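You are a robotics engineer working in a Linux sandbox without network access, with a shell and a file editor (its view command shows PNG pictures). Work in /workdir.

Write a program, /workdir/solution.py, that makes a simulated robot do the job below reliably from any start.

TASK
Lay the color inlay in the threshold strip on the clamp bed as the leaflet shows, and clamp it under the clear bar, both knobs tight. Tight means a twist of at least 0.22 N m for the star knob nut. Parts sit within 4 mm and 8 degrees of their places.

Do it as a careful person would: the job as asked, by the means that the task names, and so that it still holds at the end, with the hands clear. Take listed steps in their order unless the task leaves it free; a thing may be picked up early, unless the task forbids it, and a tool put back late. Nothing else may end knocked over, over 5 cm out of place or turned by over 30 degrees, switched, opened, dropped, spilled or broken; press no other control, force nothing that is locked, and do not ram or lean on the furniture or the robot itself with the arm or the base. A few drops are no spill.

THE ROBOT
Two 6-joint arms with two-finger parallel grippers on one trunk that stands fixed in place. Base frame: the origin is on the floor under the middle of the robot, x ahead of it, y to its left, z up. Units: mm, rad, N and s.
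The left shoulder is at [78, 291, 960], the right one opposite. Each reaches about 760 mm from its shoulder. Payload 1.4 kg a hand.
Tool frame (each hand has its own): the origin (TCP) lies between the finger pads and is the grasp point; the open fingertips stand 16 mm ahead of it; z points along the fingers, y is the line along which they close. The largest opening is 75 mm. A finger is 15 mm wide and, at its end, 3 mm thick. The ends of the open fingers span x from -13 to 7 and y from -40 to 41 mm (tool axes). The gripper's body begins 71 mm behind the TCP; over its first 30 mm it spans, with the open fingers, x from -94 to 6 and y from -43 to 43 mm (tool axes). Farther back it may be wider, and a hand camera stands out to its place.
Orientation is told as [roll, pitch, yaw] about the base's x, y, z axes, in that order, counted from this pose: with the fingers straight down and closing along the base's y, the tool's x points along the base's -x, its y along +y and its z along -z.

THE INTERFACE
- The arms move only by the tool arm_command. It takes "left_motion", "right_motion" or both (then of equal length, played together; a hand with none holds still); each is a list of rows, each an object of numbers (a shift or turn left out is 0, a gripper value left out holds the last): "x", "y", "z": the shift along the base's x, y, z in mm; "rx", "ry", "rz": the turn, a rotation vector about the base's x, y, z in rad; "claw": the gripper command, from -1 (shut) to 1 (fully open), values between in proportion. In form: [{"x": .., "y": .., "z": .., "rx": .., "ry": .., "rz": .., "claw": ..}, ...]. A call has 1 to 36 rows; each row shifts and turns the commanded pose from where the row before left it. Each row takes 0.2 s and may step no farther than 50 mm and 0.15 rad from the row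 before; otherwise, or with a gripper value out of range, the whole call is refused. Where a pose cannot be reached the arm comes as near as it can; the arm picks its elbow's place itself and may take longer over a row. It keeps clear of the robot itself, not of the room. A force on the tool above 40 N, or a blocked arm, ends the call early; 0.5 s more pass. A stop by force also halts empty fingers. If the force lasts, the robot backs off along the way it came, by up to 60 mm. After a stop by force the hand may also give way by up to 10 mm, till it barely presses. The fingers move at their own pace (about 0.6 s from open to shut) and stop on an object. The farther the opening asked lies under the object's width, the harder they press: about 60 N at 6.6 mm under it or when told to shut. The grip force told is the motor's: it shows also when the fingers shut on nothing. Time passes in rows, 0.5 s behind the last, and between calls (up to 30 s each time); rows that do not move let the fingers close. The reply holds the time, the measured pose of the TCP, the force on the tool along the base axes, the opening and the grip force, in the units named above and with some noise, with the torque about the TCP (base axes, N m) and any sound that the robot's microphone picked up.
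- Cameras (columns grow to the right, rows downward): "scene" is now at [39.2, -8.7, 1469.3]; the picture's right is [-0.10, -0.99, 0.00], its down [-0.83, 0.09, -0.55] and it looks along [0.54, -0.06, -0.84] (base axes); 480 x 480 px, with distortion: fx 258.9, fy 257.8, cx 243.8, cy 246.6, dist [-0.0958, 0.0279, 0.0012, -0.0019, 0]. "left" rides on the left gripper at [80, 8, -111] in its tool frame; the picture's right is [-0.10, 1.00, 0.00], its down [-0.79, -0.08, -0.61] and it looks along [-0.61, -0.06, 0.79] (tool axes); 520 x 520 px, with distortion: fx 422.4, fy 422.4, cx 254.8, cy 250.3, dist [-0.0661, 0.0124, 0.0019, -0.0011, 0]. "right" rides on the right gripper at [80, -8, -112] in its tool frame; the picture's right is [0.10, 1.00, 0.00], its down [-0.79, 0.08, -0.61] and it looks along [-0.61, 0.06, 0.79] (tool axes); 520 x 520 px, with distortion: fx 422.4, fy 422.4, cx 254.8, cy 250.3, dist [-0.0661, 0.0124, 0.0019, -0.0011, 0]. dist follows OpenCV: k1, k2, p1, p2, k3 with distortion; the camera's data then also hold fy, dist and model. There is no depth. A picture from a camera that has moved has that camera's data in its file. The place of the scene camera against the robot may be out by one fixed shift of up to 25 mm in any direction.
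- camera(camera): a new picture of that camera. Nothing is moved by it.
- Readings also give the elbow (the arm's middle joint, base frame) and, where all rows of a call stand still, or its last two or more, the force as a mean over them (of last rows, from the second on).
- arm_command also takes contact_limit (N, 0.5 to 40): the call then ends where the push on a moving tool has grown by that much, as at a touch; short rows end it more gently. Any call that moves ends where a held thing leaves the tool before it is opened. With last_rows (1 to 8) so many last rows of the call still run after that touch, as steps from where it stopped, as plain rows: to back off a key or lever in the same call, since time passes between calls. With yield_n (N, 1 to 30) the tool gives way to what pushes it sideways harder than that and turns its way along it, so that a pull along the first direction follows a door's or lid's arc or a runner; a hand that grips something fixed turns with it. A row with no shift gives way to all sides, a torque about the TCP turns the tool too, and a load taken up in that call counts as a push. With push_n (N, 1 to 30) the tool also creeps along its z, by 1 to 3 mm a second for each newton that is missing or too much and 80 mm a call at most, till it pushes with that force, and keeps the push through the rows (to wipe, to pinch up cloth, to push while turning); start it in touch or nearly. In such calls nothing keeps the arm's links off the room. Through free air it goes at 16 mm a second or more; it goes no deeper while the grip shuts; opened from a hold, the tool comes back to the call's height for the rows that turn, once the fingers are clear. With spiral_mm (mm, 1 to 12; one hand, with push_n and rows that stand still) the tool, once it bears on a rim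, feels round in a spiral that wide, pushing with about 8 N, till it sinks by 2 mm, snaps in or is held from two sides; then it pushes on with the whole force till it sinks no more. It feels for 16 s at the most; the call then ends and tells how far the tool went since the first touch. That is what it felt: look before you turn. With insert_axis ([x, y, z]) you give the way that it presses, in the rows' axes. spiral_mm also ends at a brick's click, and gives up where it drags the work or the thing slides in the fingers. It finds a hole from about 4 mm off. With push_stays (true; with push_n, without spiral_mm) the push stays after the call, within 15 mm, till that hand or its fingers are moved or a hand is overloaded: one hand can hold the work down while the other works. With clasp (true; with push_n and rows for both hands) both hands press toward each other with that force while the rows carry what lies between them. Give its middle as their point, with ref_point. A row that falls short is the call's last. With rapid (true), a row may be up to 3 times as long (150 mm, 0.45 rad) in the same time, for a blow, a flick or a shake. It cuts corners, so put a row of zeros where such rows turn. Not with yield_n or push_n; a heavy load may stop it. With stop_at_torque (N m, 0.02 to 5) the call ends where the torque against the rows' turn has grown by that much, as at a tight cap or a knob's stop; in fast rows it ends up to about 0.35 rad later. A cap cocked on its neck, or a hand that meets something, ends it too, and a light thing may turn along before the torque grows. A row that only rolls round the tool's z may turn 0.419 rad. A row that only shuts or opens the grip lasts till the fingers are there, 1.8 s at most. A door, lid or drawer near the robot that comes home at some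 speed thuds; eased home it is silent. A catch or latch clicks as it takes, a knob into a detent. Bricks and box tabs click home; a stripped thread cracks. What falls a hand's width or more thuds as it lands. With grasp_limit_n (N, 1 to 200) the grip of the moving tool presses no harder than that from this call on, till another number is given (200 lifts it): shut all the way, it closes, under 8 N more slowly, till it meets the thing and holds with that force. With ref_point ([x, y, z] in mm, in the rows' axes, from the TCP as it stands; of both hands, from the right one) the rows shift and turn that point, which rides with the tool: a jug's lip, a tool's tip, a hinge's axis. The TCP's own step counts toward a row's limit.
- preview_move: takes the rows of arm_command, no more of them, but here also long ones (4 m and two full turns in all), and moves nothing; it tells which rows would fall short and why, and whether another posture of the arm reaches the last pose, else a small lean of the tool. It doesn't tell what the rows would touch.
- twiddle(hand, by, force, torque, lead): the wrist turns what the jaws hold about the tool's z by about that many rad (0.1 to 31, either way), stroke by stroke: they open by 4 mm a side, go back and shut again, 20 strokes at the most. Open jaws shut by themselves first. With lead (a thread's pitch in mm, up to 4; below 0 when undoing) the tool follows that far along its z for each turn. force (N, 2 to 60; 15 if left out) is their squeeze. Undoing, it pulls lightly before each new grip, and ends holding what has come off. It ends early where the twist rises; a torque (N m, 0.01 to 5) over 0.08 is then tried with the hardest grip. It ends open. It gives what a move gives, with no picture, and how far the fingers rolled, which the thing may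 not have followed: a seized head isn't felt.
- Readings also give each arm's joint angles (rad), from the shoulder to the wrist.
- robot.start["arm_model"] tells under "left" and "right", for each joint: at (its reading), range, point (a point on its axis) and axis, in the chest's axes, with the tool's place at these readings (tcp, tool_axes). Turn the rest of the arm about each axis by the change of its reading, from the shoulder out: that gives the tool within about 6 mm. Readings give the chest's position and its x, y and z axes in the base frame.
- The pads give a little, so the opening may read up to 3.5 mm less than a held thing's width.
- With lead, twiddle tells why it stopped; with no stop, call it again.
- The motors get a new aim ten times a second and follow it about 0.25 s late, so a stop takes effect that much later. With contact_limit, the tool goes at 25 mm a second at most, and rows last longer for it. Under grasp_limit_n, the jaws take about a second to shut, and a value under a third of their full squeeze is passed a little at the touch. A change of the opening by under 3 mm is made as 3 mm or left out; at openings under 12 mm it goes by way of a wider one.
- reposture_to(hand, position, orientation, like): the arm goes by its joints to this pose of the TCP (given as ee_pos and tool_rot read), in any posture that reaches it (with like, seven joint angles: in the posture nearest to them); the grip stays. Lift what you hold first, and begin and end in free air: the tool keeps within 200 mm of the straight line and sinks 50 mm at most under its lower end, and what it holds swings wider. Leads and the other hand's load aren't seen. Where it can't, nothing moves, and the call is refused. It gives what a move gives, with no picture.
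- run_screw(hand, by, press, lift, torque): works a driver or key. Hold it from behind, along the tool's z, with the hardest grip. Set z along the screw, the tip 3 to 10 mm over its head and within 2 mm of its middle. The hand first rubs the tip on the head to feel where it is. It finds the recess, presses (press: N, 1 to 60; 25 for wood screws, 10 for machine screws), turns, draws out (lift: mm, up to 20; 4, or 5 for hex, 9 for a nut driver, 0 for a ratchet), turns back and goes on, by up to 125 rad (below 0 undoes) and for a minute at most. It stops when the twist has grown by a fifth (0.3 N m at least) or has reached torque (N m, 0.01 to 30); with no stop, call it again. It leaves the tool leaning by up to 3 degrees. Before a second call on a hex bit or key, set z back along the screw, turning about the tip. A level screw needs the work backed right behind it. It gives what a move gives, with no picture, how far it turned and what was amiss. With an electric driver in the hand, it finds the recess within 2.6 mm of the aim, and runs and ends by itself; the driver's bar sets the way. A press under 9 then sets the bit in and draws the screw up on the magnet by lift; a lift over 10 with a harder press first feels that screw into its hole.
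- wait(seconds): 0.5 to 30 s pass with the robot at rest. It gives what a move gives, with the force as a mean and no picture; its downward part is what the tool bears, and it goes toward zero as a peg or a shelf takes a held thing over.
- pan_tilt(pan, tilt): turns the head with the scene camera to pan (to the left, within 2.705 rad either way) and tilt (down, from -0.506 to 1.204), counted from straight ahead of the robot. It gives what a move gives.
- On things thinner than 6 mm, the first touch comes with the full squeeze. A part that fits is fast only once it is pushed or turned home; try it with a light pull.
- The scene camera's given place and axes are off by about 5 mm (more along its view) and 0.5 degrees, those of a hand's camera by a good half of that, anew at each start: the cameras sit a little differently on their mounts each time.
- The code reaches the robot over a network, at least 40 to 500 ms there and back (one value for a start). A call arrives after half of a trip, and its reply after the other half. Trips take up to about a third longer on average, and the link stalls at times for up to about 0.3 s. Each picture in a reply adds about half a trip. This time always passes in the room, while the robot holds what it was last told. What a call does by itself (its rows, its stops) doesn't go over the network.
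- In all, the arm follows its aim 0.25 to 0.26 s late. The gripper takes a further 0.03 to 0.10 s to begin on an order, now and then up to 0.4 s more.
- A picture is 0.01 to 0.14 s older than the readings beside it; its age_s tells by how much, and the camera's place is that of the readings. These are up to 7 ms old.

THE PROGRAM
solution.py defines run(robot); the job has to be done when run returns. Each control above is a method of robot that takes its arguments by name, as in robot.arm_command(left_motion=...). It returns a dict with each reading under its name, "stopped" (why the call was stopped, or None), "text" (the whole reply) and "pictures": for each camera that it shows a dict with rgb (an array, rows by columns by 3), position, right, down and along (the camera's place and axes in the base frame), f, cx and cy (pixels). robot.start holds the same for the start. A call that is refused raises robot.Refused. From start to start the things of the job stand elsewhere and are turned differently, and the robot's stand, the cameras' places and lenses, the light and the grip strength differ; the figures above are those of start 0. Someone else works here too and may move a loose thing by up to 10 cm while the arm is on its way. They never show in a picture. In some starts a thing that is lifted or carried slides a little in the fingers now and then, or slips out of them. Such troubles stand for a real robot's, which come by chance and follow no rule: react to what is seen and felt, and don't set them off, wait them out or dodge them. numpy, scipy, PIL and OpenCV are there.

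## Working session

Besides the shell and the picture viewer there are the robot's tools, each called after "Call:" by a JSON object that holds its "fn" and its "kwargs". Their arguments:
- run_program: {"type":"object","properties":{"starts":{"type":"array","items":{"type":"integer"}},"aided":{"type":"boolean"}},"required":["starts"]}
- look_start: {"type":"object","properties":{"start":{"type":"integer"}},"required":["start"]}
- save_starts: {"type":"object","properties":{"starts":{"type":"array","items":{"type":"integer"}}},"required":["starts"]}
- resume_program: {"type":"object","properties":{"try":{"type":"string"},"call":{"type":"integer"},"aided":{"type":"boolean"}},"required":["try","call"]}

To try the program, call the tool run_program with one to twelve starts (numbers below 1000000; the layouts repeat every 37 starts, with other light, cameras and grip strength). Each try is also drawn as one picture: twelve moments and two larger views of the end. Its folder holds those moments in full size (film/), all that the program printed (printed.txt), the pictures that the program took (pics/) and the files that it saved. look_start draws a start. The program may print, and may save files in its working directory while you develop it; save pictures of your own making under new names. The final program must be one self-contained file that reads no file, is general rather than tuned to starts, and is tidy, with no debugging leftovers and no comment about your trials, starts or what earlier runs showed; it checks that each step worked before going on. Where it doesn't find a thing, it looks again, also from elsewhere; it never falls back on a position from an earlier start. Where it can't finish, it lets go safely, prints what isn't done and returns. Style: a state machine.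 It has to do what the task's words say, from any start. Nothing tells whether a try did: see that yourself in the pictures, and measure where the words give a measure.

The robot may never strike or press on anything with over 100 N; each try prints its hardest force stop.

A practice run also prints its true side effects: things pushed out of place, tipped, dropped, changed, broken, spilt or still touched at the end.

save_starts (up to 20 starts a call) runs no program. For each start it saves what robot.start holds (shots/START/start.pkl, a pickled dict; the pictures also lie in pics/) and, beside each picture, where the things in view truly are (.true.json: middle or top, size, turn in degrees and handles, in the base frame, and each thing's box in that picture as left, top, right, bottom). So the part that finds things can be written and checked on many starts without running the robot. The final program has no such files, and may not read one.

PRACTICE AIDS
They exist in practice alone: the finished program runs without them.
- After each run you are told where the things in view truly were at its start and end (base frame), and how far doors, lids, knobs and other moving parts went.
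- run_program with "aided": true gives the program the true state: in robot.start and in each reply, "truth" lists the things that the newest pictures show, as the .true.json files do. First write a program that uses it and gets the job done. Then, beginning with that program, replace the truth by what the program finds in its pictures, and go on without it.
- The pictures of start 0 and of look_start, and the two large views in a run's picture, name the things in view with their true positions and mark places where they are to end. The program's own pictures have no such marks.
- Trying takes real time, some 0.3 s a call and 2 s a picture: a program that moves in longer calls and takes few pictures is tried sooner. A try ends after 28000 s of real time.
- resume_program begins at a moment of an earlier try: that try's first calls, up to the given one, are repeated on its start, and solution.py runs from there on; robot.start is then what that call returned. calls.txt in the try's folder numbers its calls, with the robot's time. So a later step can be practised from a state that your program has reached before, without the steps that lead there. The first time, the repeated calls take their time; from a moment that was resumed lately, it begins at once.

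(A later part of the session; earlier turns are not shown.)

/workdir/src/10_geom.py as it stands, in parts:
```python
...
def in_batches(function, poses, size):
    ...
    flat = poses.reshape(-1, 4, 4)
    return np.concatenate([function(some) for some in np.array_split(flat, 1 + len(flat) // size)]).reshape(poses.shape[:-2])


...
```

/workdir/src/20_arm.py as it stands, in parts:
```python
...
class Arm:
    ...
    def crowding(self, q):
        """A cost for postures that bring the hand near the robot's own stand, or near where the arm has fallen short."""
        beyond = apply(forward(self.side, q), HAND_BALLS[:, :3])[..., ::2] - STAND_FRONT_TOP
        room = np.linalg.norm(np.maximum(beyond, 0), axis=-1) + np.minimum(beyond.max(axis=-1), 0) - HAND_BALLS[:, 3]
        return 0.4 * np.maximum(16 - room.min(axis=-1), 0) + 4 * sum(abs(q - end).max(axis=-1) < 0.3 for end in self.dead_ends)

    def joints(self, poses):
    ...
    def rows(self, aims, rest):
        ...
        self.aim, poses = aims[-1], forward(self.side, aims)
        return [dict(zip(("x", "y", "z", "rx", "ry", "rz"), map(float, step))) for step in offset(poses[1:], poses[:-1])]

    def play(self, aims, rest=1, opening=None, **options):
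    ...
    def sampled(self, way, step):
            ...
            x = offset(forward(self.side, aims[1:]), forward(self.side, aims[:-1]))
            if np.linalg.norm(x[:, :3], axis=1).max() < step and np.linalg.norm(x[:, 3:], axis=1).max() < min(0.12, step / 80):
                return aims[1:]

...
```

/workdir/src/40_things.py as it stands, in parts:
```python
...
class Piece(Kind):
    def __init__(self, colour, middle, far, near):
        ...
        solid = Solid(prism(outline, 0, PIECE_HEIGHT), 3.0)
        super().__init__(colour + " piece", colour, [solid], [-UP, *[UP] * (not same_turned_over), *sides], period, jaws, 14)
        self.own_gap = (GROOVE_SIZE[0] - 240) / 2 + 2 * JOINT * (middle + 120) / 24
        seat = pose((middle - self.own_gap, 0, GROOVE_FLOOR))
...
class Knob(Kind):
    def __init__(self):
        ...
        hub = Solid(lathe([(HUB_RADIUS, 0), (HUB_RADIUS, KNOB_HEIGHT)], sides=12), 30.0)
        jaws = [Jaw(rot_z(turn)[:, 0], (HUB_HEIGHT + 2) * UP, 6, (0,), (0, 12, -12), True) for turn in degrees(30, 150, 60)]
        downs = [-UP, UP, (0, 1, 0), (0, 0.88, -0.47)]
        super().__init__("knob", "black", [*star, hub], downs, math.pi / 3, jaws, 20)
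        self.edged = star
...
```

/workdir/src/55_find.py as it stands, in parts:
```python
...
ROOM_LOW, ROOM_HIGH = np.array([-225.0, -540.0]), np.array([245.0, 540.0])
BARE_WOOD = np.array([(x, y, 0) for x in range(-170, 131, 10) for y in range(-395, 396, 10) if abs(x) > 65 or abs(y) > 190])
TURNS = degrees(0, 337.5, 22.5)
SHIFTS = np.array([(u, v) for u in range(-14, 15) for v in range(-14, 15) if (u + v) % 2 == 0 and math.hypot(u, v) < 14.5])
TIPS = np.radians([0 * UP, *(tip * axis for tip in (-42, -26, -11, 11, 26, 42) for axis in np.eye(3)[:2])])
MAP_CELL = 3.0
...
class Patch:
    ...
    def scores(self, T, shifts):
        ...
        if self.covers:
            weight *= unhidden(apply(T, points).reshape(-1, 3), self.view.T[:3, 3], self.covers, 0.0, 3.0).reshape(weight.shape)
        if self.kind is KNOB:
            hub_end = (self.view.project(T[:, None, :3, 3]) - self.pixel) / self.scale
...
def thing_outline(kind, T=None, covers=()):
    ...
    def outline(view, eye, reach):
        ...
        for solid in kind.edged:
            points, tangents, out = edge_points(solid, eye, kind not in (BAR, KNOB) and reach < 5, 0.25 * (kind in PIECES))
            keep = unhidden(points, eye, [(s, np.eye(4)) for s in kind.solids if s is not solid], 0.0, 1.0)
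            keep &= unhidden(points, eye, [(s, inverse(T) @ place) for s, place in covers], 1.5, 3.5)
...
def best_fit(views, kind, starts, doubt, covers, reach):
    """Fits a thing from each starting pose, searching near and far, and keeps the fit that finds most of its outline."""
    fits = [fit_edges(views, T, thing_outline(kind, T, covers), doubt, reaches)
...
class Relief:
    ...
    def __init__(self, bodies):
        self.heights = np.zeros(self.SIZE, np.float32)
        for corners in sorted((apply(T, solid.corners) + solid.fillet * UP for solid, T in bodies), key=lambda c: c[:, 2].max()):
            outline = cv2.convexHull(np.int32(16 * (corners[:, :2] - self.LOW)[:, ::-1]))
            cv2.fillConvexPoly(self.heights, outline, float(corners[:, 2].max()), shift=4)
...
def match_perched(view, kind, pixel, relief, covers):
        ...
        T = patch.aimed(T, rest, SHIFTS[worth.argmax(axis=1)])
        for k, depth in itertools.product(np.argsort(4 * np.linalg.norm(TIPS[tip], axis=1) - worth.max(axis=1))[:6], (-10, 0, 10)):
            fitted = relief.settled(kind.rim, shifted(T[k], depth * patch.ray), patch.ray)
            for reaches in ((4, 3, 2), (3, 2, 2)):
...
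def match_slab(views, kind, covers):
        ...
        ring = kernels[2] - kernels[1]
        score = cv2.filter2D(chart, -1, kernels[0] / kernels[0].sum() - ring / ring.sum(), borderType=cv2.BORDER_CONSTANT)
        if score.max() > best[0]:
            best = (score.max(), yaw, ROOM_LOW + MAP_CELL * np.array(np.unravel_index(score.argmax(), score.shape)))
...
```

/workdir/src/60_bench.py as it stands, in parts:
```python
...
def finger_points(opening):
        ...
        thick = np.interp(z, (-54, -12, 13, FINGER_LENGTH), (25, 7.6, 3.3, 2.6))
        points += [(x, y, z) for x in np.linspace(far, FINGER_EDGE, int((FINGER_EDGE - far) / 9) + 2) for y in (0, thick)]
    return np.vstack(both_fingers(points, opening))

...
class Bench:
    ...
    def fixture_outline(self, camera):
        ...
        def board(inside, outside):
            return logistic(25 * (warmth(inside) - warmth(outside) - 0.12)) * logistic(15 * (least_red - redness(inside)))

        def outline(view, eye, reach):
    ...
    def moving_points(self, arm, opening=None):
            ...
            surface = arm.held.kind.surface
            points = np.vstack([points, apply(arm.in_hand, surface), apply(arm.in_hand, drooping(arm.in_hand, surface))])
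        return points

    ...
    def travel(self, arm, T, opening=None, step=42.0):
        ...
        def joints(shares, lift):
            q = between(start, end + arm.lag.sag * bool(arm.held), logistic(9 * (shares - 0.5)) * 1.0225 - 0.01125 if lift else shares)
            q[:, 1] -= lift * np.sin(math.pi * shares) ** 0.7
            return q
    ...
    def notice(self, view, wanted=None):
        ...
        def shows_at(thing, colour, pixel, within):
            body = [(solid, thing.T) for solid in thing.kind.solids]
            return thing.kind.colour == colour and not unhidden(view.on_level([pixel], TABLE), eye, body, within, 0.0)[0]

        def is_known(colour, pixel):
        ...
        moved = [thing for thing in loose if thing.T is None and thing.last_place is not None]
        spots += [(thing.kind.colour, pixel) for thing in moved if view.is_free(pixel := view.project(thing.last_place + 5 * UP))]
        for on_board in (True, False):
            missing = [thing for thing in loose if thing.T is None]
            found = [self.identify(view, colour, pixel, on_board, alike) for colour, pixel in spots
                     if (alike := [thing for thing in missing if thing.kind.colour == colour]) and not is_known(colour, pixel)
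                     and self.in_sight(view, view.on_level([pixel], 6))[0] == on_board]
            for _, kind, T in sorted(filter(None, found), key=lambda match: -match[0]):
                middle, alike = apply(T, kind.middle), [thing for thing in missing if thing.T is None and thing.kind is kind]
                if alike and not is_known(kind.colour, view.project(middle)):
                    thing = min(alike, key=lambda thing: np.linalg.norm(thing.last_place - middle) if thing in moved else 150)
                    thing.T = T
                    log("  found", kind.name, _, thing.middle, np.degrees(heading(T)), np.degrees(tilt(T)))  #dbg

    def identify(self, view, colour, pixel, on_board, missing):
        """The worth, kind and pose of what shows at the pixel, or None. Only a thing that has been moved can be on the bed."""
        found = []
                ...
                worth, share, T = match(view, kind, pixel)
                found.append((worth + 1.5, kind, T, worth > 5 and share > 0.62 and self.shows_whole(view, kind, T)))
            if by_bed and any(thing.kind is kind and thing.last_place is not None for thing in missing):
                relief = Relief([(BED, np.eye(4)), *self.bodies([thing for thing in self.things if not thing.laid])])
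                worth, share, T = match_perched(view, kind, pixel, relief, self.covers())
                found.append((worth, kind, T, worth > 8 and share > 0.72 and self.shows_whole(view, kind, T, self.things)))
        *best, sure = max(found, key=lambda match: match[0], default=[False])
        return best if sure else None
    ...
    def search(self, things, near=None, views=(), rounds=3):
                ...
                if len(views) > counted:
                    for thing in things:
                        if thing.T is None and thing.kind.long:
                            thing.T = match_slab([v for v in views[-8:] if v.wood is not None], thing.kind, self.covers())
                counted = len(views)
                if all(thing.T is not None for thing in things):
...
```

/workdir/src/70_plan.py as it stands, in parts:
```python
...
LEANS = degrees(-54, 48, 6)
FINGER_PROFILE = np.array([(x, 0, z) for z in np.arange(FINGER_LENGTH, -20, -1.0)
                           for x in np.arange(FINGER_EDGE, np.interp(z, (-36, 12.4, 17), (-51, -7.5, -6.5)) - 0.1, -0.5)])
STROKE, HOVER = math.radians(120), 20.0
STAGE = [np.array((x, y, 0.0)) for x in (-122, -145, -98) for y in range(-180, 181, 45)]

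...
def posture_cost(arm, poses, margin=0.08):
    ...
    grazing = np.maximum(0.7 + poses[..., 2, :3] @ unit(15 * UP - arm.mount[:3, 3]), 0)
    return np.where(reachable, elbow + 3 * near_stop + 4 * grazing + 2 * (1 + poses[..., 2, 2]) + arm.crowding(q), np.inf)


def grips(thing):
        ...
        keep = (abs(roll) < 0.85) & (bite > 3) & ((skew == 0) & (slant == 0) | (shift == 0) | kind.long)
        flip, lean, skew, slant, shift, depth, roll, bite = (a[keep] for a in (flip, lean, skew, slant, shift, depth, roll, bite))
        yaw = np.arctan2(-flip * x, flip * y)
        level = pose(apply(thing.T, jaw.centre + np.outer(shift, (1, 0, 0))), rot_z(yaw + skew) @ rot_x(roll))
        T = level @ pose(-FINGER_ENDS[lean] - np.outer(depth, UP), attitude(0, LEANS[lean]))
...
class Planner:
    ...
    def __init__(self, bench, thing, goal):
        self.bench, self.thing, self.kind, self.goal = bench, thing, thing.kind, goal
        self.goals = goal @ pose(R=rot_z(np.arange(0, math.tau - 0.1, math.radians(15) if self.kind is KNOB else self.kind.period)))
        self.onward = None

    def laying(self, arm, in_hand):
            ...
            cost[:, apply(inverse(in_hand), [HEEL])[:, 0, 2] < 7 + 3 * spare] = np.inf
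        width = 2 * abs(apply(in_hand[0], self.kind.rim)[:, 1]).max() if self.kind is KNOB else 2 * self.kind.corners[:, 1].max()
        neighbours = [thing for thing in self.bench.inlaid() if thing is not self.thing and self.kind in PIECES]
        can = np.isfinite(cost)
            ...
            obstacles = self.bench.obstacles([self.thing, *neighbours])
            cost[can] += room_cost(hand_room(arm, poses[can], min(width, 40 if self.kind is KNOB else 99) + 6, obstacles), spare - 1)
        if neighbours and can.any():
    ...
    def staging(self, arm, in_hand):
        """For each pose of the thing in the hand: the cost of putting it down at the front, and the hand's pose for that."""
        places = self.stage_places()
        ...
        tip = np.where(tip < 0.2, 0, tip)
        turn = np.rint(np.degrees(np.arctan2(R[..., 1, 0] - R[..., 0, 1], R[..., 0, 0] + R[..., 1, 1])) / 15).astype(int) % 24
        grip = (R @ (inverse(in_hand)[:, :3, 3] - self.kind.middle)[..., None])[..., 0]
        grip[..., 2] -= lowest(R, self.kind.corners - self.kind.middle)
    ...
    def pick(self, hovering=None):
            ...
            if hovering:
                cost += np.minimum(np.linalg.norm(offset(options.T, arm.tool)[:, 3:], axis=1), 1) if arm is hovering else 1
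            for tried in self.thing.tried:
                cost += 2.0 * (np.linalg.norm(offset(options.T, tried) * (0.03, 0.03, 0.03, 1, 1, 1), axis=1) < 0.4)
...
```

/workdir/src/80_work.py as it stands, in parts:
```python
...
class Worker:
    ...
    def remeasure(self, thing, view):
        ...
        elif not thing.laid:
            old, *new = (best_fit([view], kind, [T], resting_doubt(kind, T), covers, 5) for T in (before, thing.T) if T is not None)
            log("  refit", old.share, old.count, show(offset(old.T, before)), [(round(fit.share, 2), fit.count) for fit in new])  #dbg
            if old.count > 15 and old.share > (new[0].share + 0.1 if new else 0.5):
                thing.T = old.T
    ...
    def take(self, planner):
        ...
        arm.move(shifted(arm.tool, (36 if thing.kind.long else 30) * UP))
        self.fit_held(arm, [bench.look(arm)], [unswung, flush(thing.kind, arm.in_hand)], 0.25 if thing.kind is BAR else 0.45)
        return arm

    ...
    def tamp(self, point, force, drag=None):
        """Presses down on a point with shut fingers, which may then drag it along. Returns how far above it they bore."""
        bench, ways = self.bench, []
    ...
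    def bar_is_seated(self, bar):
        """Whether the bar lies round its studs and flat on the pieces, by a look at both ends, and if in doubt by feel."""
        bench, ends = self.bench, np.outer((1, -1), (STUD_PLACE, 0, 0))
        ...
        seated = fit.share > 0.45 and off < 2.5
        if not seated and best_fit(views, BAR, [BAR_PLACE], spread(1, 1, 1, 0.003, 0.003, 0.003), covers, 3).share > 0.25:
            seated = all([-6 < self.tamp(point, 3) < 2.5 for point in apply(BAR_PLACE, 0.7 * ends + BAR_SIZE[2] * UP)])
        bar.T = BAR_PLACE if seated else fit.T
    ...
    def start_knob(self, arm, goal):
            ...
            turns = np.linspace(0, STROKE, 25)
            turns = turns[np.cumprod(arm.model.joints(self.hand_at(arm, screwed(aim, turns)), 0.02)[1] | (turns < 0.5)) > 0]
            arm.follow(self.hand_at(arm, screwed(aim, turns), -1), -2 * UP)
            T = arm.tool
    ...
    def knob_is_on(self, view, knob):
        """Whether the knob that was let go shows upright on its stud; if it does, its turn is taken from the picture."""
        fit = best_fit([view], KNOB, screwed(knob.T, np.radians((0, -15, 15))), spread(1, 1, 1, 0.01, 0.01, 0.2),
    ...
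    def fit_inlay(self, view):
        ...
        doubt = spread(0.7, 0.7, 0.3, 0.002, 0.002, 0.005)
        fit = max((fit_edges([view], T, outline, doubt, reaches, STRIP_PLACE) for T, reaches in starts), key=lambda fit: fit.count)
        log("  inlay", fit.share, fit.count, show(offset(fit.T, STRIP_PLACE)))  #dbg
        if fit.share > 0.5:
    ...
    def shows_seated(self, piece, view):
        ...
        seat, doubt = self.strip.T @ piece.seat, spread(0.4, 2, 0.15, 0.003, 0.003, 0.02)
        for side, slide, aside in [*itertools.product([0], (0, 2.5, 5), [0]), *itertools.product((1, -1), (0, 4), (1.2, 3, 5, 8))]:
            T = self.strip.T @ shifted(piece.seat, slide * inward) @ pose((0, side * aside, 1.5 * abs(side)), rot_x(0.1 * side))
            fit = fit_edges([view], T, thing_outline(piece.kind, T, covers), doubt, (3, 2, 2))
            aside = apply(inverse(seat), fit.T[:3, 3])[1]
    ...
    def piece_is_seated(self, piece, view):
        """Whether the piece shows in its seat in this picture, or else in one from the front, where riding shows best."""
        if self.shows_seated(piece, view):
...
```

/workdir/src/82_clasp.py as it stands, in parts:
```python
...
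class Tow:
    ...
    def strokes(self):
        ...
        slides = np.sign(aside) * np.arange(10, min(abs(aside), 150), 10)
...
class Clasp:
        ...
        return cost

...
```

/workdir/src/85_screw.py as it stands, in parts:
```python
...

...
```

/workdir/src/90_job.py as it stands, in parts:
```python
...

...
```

```bash
cd /workdir && cp solution.py /tmp/before.py && cat > /tmp/wrap.py <<'E'
exec(open('dev/ed.py').read())
import glob,re
D=[('20_arm','"""A cost for postures that bring the hand near the robot\'s own stand, or near where the arm has fallen short."""','"""A cost for postures with the hand near the robot\'s own stand, or near where the arm has fallen short."""'),
('55_find','"""Fits a thing from each starting pose, searching near and far, and keeps the fit that finds most of its outline."""','"""Fits a thing from each starting pose, searching near and far; keeps the fit that finds most of its outline."""'),
('60_bench','"""The worth, kind and pose of what shows at the pixel, or None. Only a thing that has been moved can be on the bed."""','"""The worth, kind and pose of what shows at the pixel, or None. Only a moved thing can be on the bed."""'),
('70_plan','"""For each pose of the thing in the hand: the cost of putting it down at the front, and the hand\'s pose for that."""','"""For each pose of the thing in the hand: the cost of putting it down at the front, and the hand\'s pose."""'),
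('80_work','"""Presses down on a point with shut fingers, which may then drag it along. Returns how far above it they bore."""','"""Presses shut fingers down on a point, and may then drag it along. Returns how far above it they bore."""'),
('80_work','"""Whether the bar lies round its studs and flat on the pieces, by a look at both ends, and if in doubt by feel."""','"""Whether the bar lies round its studs and flat on the pieces: by a look at both ends, in doubt by feel."""'),
('80_work','"""Whether the knob that was let go shows upright on its stud; if it does, its turn is taken from the picture."""','"""Whether the knob that was let go shows upright on its stud; if so, its turn is taken from the picture."""'),
('80_work','"""Whether the piece shows in its seat in this picture, or else in one from the front, where riding shows best."""','"""Whether the piece shows in its seat in this picture, or else from the front, where riding shows best."""'),
('85_screw','"""Turns the knob clockwise by up to the angle, with a new grip if need be. Returns how far, and if it was stopped."""','"""Turns the knob clockwise by up to the angle, gripping anew if need be. Returns how far, and any stop."""'),
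('90_job','"""One hand takes the bar where it lies, or both bring it to the front; from far behind the bed it is towed first."""','"""One hand takes the bar where it lies, or both bring it to the front; from far behind, it is towed first."""'),
]
for f,a,b in D: sub(f'src/{f}.py',a,b)
sub('src/60_bench.py','''                middle, alike = apply(T, kind.middle), [thing for thing in missing if thing.T is None and thing.kind is kind]
''','''                middle = apply(T, kind.middle)
                alike = [thing for thing in missing if thing.T is None and thing.kind is kind]
''')
sub('src/60_bench.py','''            q = between(start, end + arm.lag.sag * bool(arm.held), logistic(9 * (shares - 0.5)) * 1.0225 - 0.01125 if lift else shares)
''','''            across = logistic(9 * (shares - 0.5)) * 1.0225 - 0.01125 if lift else shares
            q = between(start, end + arm.lag.sag * bool(arm.held), across)
''')
sub('src/20_arm.py','''        return 0.4 * np.maximum(16 - room.min(axis=-1), 0) + 4 * sum(abs(q - end).max(axis=-1) < 0.3 for end in self.dead_ends)
''','''        shortfalls = sum(abs(q - end).max(axis=-1) < 0.3 for end in self.dead_ends)
        return 0.4 * np.maximum(16 - room.min(axis=-1), 0) + 4 * shortfalls
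''')
sub('src/20_arm.py','''            if np.linalg.norm(x[:, :3], axis=1).max() < step and np.linalg.norm(x[:, 3:], axis=1).max() < min(0.12, step / 80):
''','''            shift, turn = np.linalg.norm(x.reshape(-1, 2, 3), axis=2).max(axis=0)
            if shift < step and turn < min(0.12, step / 80):
''')
sub('src/10_geom.py','''    return np.concatenate([function(some) for some in np.array_split(flat, 1 + len(flat) // size)]).reshape(poses.shape[:-2])
''','''    batches = np.array_split(flat, 1 + len(flat) // size)
    return np.concatenate([function(some) for some in batches]).reshape(poses.shape[:-2])
''')
sub('src/55_find.py','''            weight *= unhidden(apply(T, points).reshape(-1, 3), self.view.T[:3, 3], self.covers, 0.0, 3.0).reshape(weight.shape)
''','''            placed = apply(T, points).reshape(-1, 3)
            weight *= unhidden(placed, self.view.T[:3, 3], self.covers, 0.0, 3.0).reshape(weight.shape)
''')
sub('src/55_find.py','''        for corners in sorted((apply(T, solid.corners) + solid.fillet * UP for solid, T in bodies), key=lambda c: c[:, 2].max()):
''','''        placed = [apply(T, solid.corners) + solid.fillet * UP for solid, T in bodies]
        for corners in sorted(placed, key=lambda corners: corners[:, 2].max()):
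''')
sub('src/55_find.py','''        for k, depth in itertools.product(np.argsort(4 * np.linalg.norm(TIPS[tip], axis=1) - worth.max(axis=1))[:6], (-10, 0, 10)):
''','''        likeliest = np.argsort(4 * np.linalg.norm(TIPS[tip], axis=1) - worth.max(axis=1))[:6]
        for k, depth in itertools.product(likeliest, (-10, 0, 10)):
''')
sub('src/55_find.py','''            points, tangents, out = edge_points(solid, eye, kind not in (BAR, KNOB) and reach < 5, 0.25 * (kind in PIECES))
''','''            creases = kind not in (BAR, KNOB) and reach < 5
            points, tangents, out = edge_points(solid, eye, creases, 0.25 * (kind in PIECES))
''')
sub('src/55_find.py','''        score = cv2.filter2D(chart, -1, kernels[0] / kernels[0].sum() - ring / ring.sum(), borderType=cv2.BORDER_CONSTANT)
''','''        template = kernels[0] / kernels[0].sum() - ring / ring.sum()
        score = cv2.filter2D(chart, -1, template, borderType=cv2.BORDER_CONSTANT)
''')
sub('src/60_bench.py','''            return logistic(25 * (warmth(inside) - warmth(outside) - 0.12)) * logistic(15 * (least_red - redness(inside)))
''','''            warmer = warmth(inside) - warmth(outside)
            return logistic(25 * (warmer - 0.12)) * logistic(15 * (least_red - redness(inside)))
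''')
sub('src/60_bench.py','''            points = np.vstack([points, apply(arm.in_hand, surface), apply(arm.in_hand, drooping(arm.in_hand, surface))])
''','''            points = np.vstack([points, apply(arm.in_hand, np.vstack([surface, drooping(arm.in_hand, surface)]))])
''')
sub('src/60_bench.py','''            return thing.kind.colour == colour and not unhidden(view.on_level([pixel], TABLE), eye, body, within, 0.0)[0]
''','''            behind = view.on_level([pixel], TABLE)
            return thing.kind.colour == colour and not unhidden(behind, eye, body, within, 0.0)[0]
''')
sub('src/60_bench.py','''                     if (alike := [thing for thing in missing if thing.kind.colour == colour]) and not is_known(colour, pixel)
                     and self.in_sight(view, view.on_level([pixel], 6))[0] == on_board]
''','''                     if (alike := [thing for thing in missing if thing.kind.colour == colour])
                     and not is_known(colour, pixel) and self.in_sight(view, view.on_level([pixel], 6))[0] == on_board]
''')
sub('src/60_bench.py','''                    thing = min(alike, key=lambda thing: np.linalg.norm(thing.last_place - middle) if thing in moved else 150)
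                    thing.T = T
''','''                    ways = [np.linalg.norm(thing.last_place - middle) if thing in moved else 150 for thing in alike]
                    thing = alike[np.argmin(ways)]
                    thing.T = T
''')
sub('src/60_bench.py','''                found.append((worth, kind, T, worth > 8 and share > 0.72 and self.shows_whole(view, kind, T, self.things)))
''','''                sure = worth > 8 and share > 0.72 and self.shows_whole(view, kind, T, self.things)
                found.append((worth, kind, T, sure))
''')
sub('src/60_bench.py','''                found.append((worth + 1.5, kind, T, worth > 5 and share > 0.62 and self.shows_whole(view, kind, T)))
''','''                sure = worth > 5 and share > 0.62 and self.shows_whole(view, kind, T)
                found.append((worth + 1.5, kind, T, sure))
''')
sub('src/60_bench.py','''                    for thing in things:
                        if thing.T is None and thing.kind.long:
                            thing.T = match_slab([v for v in views[-8:] if v.wood is not None], thing.kind, self.covers())
''','''                    recent = [view for view in views[-8:] if view.wood is not None]
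                    for thing in things:
                        if thing.T is None and thing.kind.long:
                            thing.T = match_slab(recent, thing.kind, self.covers())
''')
sub('src/60_bench.py','''        points += [(x, y, z) for x in np.linspace(far, FINGER_EDGE, int((FINGER_EDGE - far) / 9) + 2) for y in (0, thick)]
''','''        across = np.linspace(far, FINGER_EDGE, int((FINGER_EDGE - far) / 9) + 2)
        points += [(x, y, z) for x in across for y in (0, thick)]
''')
sub('src/70_plan.py','''FINGER_PROFILE = np.array([(x, 0, z) for z in np.arange(FINGER_LENGTH, -20, -1.0)
                           for x in np.arange(FINGER_EDGE, np.interp(z, (-36, 12.4, 17), (-51, -7.5, -6.5)) - 0.1, -0.5)])
''','''FINGER_PROFILE = np.array([
    (x, 0, z) for z in np.arange(FINGER_LENGTH, -20, -1.0)
    for x in np.arange(FINGER_EDGE, np.interp(z, (-36, 12.4, 17), (-51, -7.5, -6.5)) - 0.1, -0.5)])
''')
sub('src/70_plan.py','''    return np.where(reachable, elbow + 3 * near_stop + 4 * grazing + 2 * (1 + poses[..., 2, 2]) + arm.crowding(q), np.inf)
''','''    cost = elbow + 3 * near_stop + 4 * grazing + 2 * (1 + poses[..., 2, 2]) + arm.crowding(q)
    return np.where(reachable, cost, np.inf)
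''')
sub('src/70_plan.py','''        flip, lean, skew, slant, shift, depth, roll, bite = (a[keep] for a in (flip, lean, skew, slant, shift, depth, roll, bite))
''','''        flip, lean, skew, slant, shift, depth, roll, bite = (
            values[keep] for values in (flip, lean, skew, slant, shift, depth, roll, bite))
''')
sub('src/70_plan.py','''        self.goals = goal @ pose(R=rot_z(np.arange(0, math.tau - 0.1, math.radians(15) if self.kind is KNOB else self.kind.period)))
''','''        turn = math.radians(15) if self.kind is KNOB else self.kind.period
        self.goals = goal @ pose(R=rot_z(np.arange(0, math.tau - 0.1, turn)))
''')
sub('src/70_plan.py','''        width = 2 * abs(apply(in_hand[0], self.kind.rim)[:, 1]).max() if self.kind is KNOB else 2 * self.kind.corners[:, 1].max()
''','''        width = 2 * self.kind.corners[:, 1].max()
        if self.kind is KNOB:
            width = min(2 * abs(apply(in_hand[0], self.kind.rim)[:, 1]).max(), 40)
''')
sub('src/70_plan.py','''min(width, 40 if self.kind is KNOB else 99) + 6, obstacles), spare - 1)''','''width + 6, obstacles), spare - 1)''')
sub('src/70_plan.py','''        turn = np.rint(np.degrees(np.arctan2(R[..., 1, 0] - R[..., 0, 1], R[..., 0, 0] + R[..., 1, 1])) / 15).astype(int) % 24
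''','''        yaw = np.arctan2(R[..., 1, 0] - R[..., 0, 1], R[..., 0, 0] + R[..., 1, 1])
        turn = np.rint(np.degrees(yaw) / 15).astype(int) % 24
''')
sub('src/70_plan.py','''                cost += np.minimum(np.linalg.norm(offset(options.T, arm.tool)[:, 3:], axis=1), 1) if arm is hovering else 1
''','''                turn = np.linalg.norm(offset(options.T, arm.tool)[:, 3:], axis=1)
                cost += np.minimum(turn, 1) if arm is hovering else 1
''')
sub('src/80_work.py','''            old, *new = (best_fit([view], kind, [T], resting_doubt(kind, T), covers, 5) for T in (before, thing.T) if T is not None)
''','''            old, *new = (best_fit([view], kind, [T], resting_doubt(kind, T), covers, 5)
                         for T in (before, thing.T) if T is not None)
''')
sub('src/80_work.py','''        self.fit_held(arm, [bench.look(arm)], [unswung, flush(thing.kind, arm.in_hand)], 0.25 if thing.kind is BAR else 0.45)
''','''        least_share = 0.25 if thing.kind is BAR else 0.45
        self.fit_held(arm, [bench.look(arm)], [unswung, flush(thing.kind, arm.in_hand)], least_share)
''')
sub('src/80_work.py','''        if not seated and best_fit(views, BAR, [BAR_PLACE], spread(1, 1, 1, 0.003, 0.003, 0.003), covers, 3).share > 0.25:
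''','''        in_place = spread(1, 1, 1, 0.003, 0.003, 0.003)
        if not seated and best_fit(views, BAR, [BAR_PLACE], in_place, covers, 3).share > 0.25:
''')
sub('src/80_work.py','''            turns = turns[np.cumprod(arm.model.joints(self.hand_at(arm, screwed(aim, turns)), 0.02)[1] | (turns < 0.5)) > 0]
''','''            reachable = arm.model.joints(self.hand_at(arm, screwed(aim, turns)), 0.02)[1]
            turns = turns[np.cumprod(reachable | (turns < 0.5)) > 0]
''')
sub('src/80_work.py','''        fit = max((fit_edges([view], T, outline, doubt, reaches, STRIP_PLACE) for T, reaches in starts), key=lambda fit: fit.count)
''','''        fits = [fit_edges([view], T, outline, doubt, reaches, STRIP_PLACE) for T, reaches in starts]
        fit = max(fits, key=lambda fit: fit.count)
''')
sub('src/80_work.py','''        for side, slide, aside in [*itertools.product([0], (0, 2.5, 5), [0]), *itertools.product((1, -1), (0, 4), (1.2, 3, 5, 8))]:
            T = self.strip.T @ shifted(piece.seat, slide * inward) @ pose((0, side * aside, 1.5 * abs(side)), rot_x(0.1 * side))
''','''        ways = [*itertools.product([0], (0, 2.5, 5), [0]), *itertools.product((1, -1), (0, 4), (1.2, 3, 5, 8))]
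        for side, slide, aside in ways:
            ride = pose((0, side * aside, 1.5 * abs(side)), rot_x(0.1 * side))
            T = self.strip.T @ shifted(piece.seat, slide * inward) @ ride
''')
sub('src/82_clasp.py','''        room = clearance(T @ pose(np.outer(slides, (1, 0, 0))), BAR.surface, self.bench.bodies([self.bar])) if len(slides) else []
''','''        slid = T @ pose(np.outer(slides, (1, 0, 0)))
        room = clearance(slid, BAR.surface, self.bench.bodies([self.bar])) if len(slides) else []
''')
sub('src/82_clasp.py','''            landing = pose(STAGE[place] + (6 + 15 * abs(math.sin(roll))) * UP, rot_y(roll) @ rot_z(math.pi / 2)) @ pose(-BAR.middle)
            costs = [cost + self.cost_along(arm, self.way(landing)[3:], holds, -1) for arm, (holds, cost) in zip(bench.arms, options)]
''','''            middle = STAGE[place] + (6 + 15 * abs(math.sin(roll))) * UP
            landing = pose(middle, rot_y(roll) @ rot_z(math.pi / 2)) @ pose(-BAR.middle)
            costs = [cost + self.cost_along(arm, self.way(landing)[3:], holds, -1)
                     for arm, (holds, cost) in zip(bench.arms, options)]
''')
sub('src/82_clasp.py','''                cost[can] += room_cost(hand_room(arm, poses[low, can] @ pose((-gap, 0, 0)), 0, self.bench.obstacles([self.bar]))) / 4
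''','''                beside = poses[low, can] @ pose((-gap, 0, 0))
                cost[can] += room_cost(hand_room(arm, beside, 0, self.bench.obstacles([self.bar]))) / 4
''')
sub('src/85_screw.py','''        return pose(self.knob.T[:3, 3] + HUB_HEIGHT * UP, rot_z(yaw)) @ pose(-FINGER_ENDS[lean], attitude(0, LEANS[lean]))
''','''        star = pose(self.knob.T[:3, 3] + HUB_HEIGHT * UP, rot_z(yaw))
        return star @ pose(-FINGER_ENDS[lean], attitude(0, LEANS[lean]))
''')
sub('src/90_job.py','''        piece, gap = max(((self.done[other], gap) for other, gap in wanted.items()), key=lambda pair: abs(pair[0].gap - pair[1]))
''','''        pairs = [(self.done[other], gap) for other, gap in wanted.items()]
        piece, gap = max(pairs, key=lambda pair: abs(pair[0].gap - pair[1]))
''')
sub('src/20_arm.py','''        return [dict(zip(("x", "y", "z", "rx", "ry", "rz"), map(float, step))) for step in offset(poses[1:], poses[:-1])]
''','''        return [dict(zip(("x", "y", "z", "rx", "ry", "rz"), step)) for step in offset(poses[1:], poses[:-1]).tolist()]
''')
sub('src/40_things.py','''        super().__init__(colour + " piece", colour, [solid], [-UP, *[UP] * (not same_turned_over), *sides], period, jaws, 14)
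''','''        downs = [-UP, *[UP] * (not same_turned_over), *sides]
        super().__init__(colour + " piece", colour, [solid], downs, period, jaws, 14)
''')
sub('src/40_things.py','''        jaws = [Jaw(rot_z(turn)[:, 0], (HUB_HEIGHT + 2) * UP, 6, (0,), (0, 12, -12), True) for turn in degrees(30, 150, 60)]
''','''        jaws = [Jaw(rot_z(turn)[:, 0], (HUB_HEIGHT + 2) * UP, 6, (0,), (0, 12, -12), True)
                for turn in degrees(30, 150, 60)]
''')
sub('src/55_find.py','''for y in range(-395, 396, 10) if abs(x) > 65 or abs(y) > 190])''','''for y in range(-395, 396, 10)
                      if abs(x) > 65 or abs(y) > 190])''')
sub('src/55_find.py','''for v in range(-14, 15) if (u + v) % 2 == 0''','''for v in range(-14, 15)
                   if (u + v) % 2 == 0''')
sub('src/60_bench.py','''        spots += [(thing.kind.colour, pixel) for thing in moved if view.is_free(''','''        spots += [(thing.kind.colour, pixel) for thing in moved
                  if view.is_free(''')
E
python3 /tmp/wrap.py && dev/build.sh final && python3 dev/lint.py solution.py u | grep -v "unused def"; awk 'length>120{print NR": "$0}' solution.py; diff /tmp/before.py solution.py | grep -c '^[<>]'
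```

```text
2832 solution.py
unused local outside in alike
159
```

```bash
cd /workdir && mkdir -p bak/11 && cp src/*.py bak/11/ && dev/build.sh && df -h /workdir | tail -1 && du -sh runs | tail -1
```

```text
2947 solution.py
unknown attribute model __dict__ 2933
unknown attribute lag __dict__ 2933
unknown attribute model __dict__ 2924
unknown attribute lag __dict__ 2924
/dev/vda        252G   16G   66G  20% /
15G	runs
```

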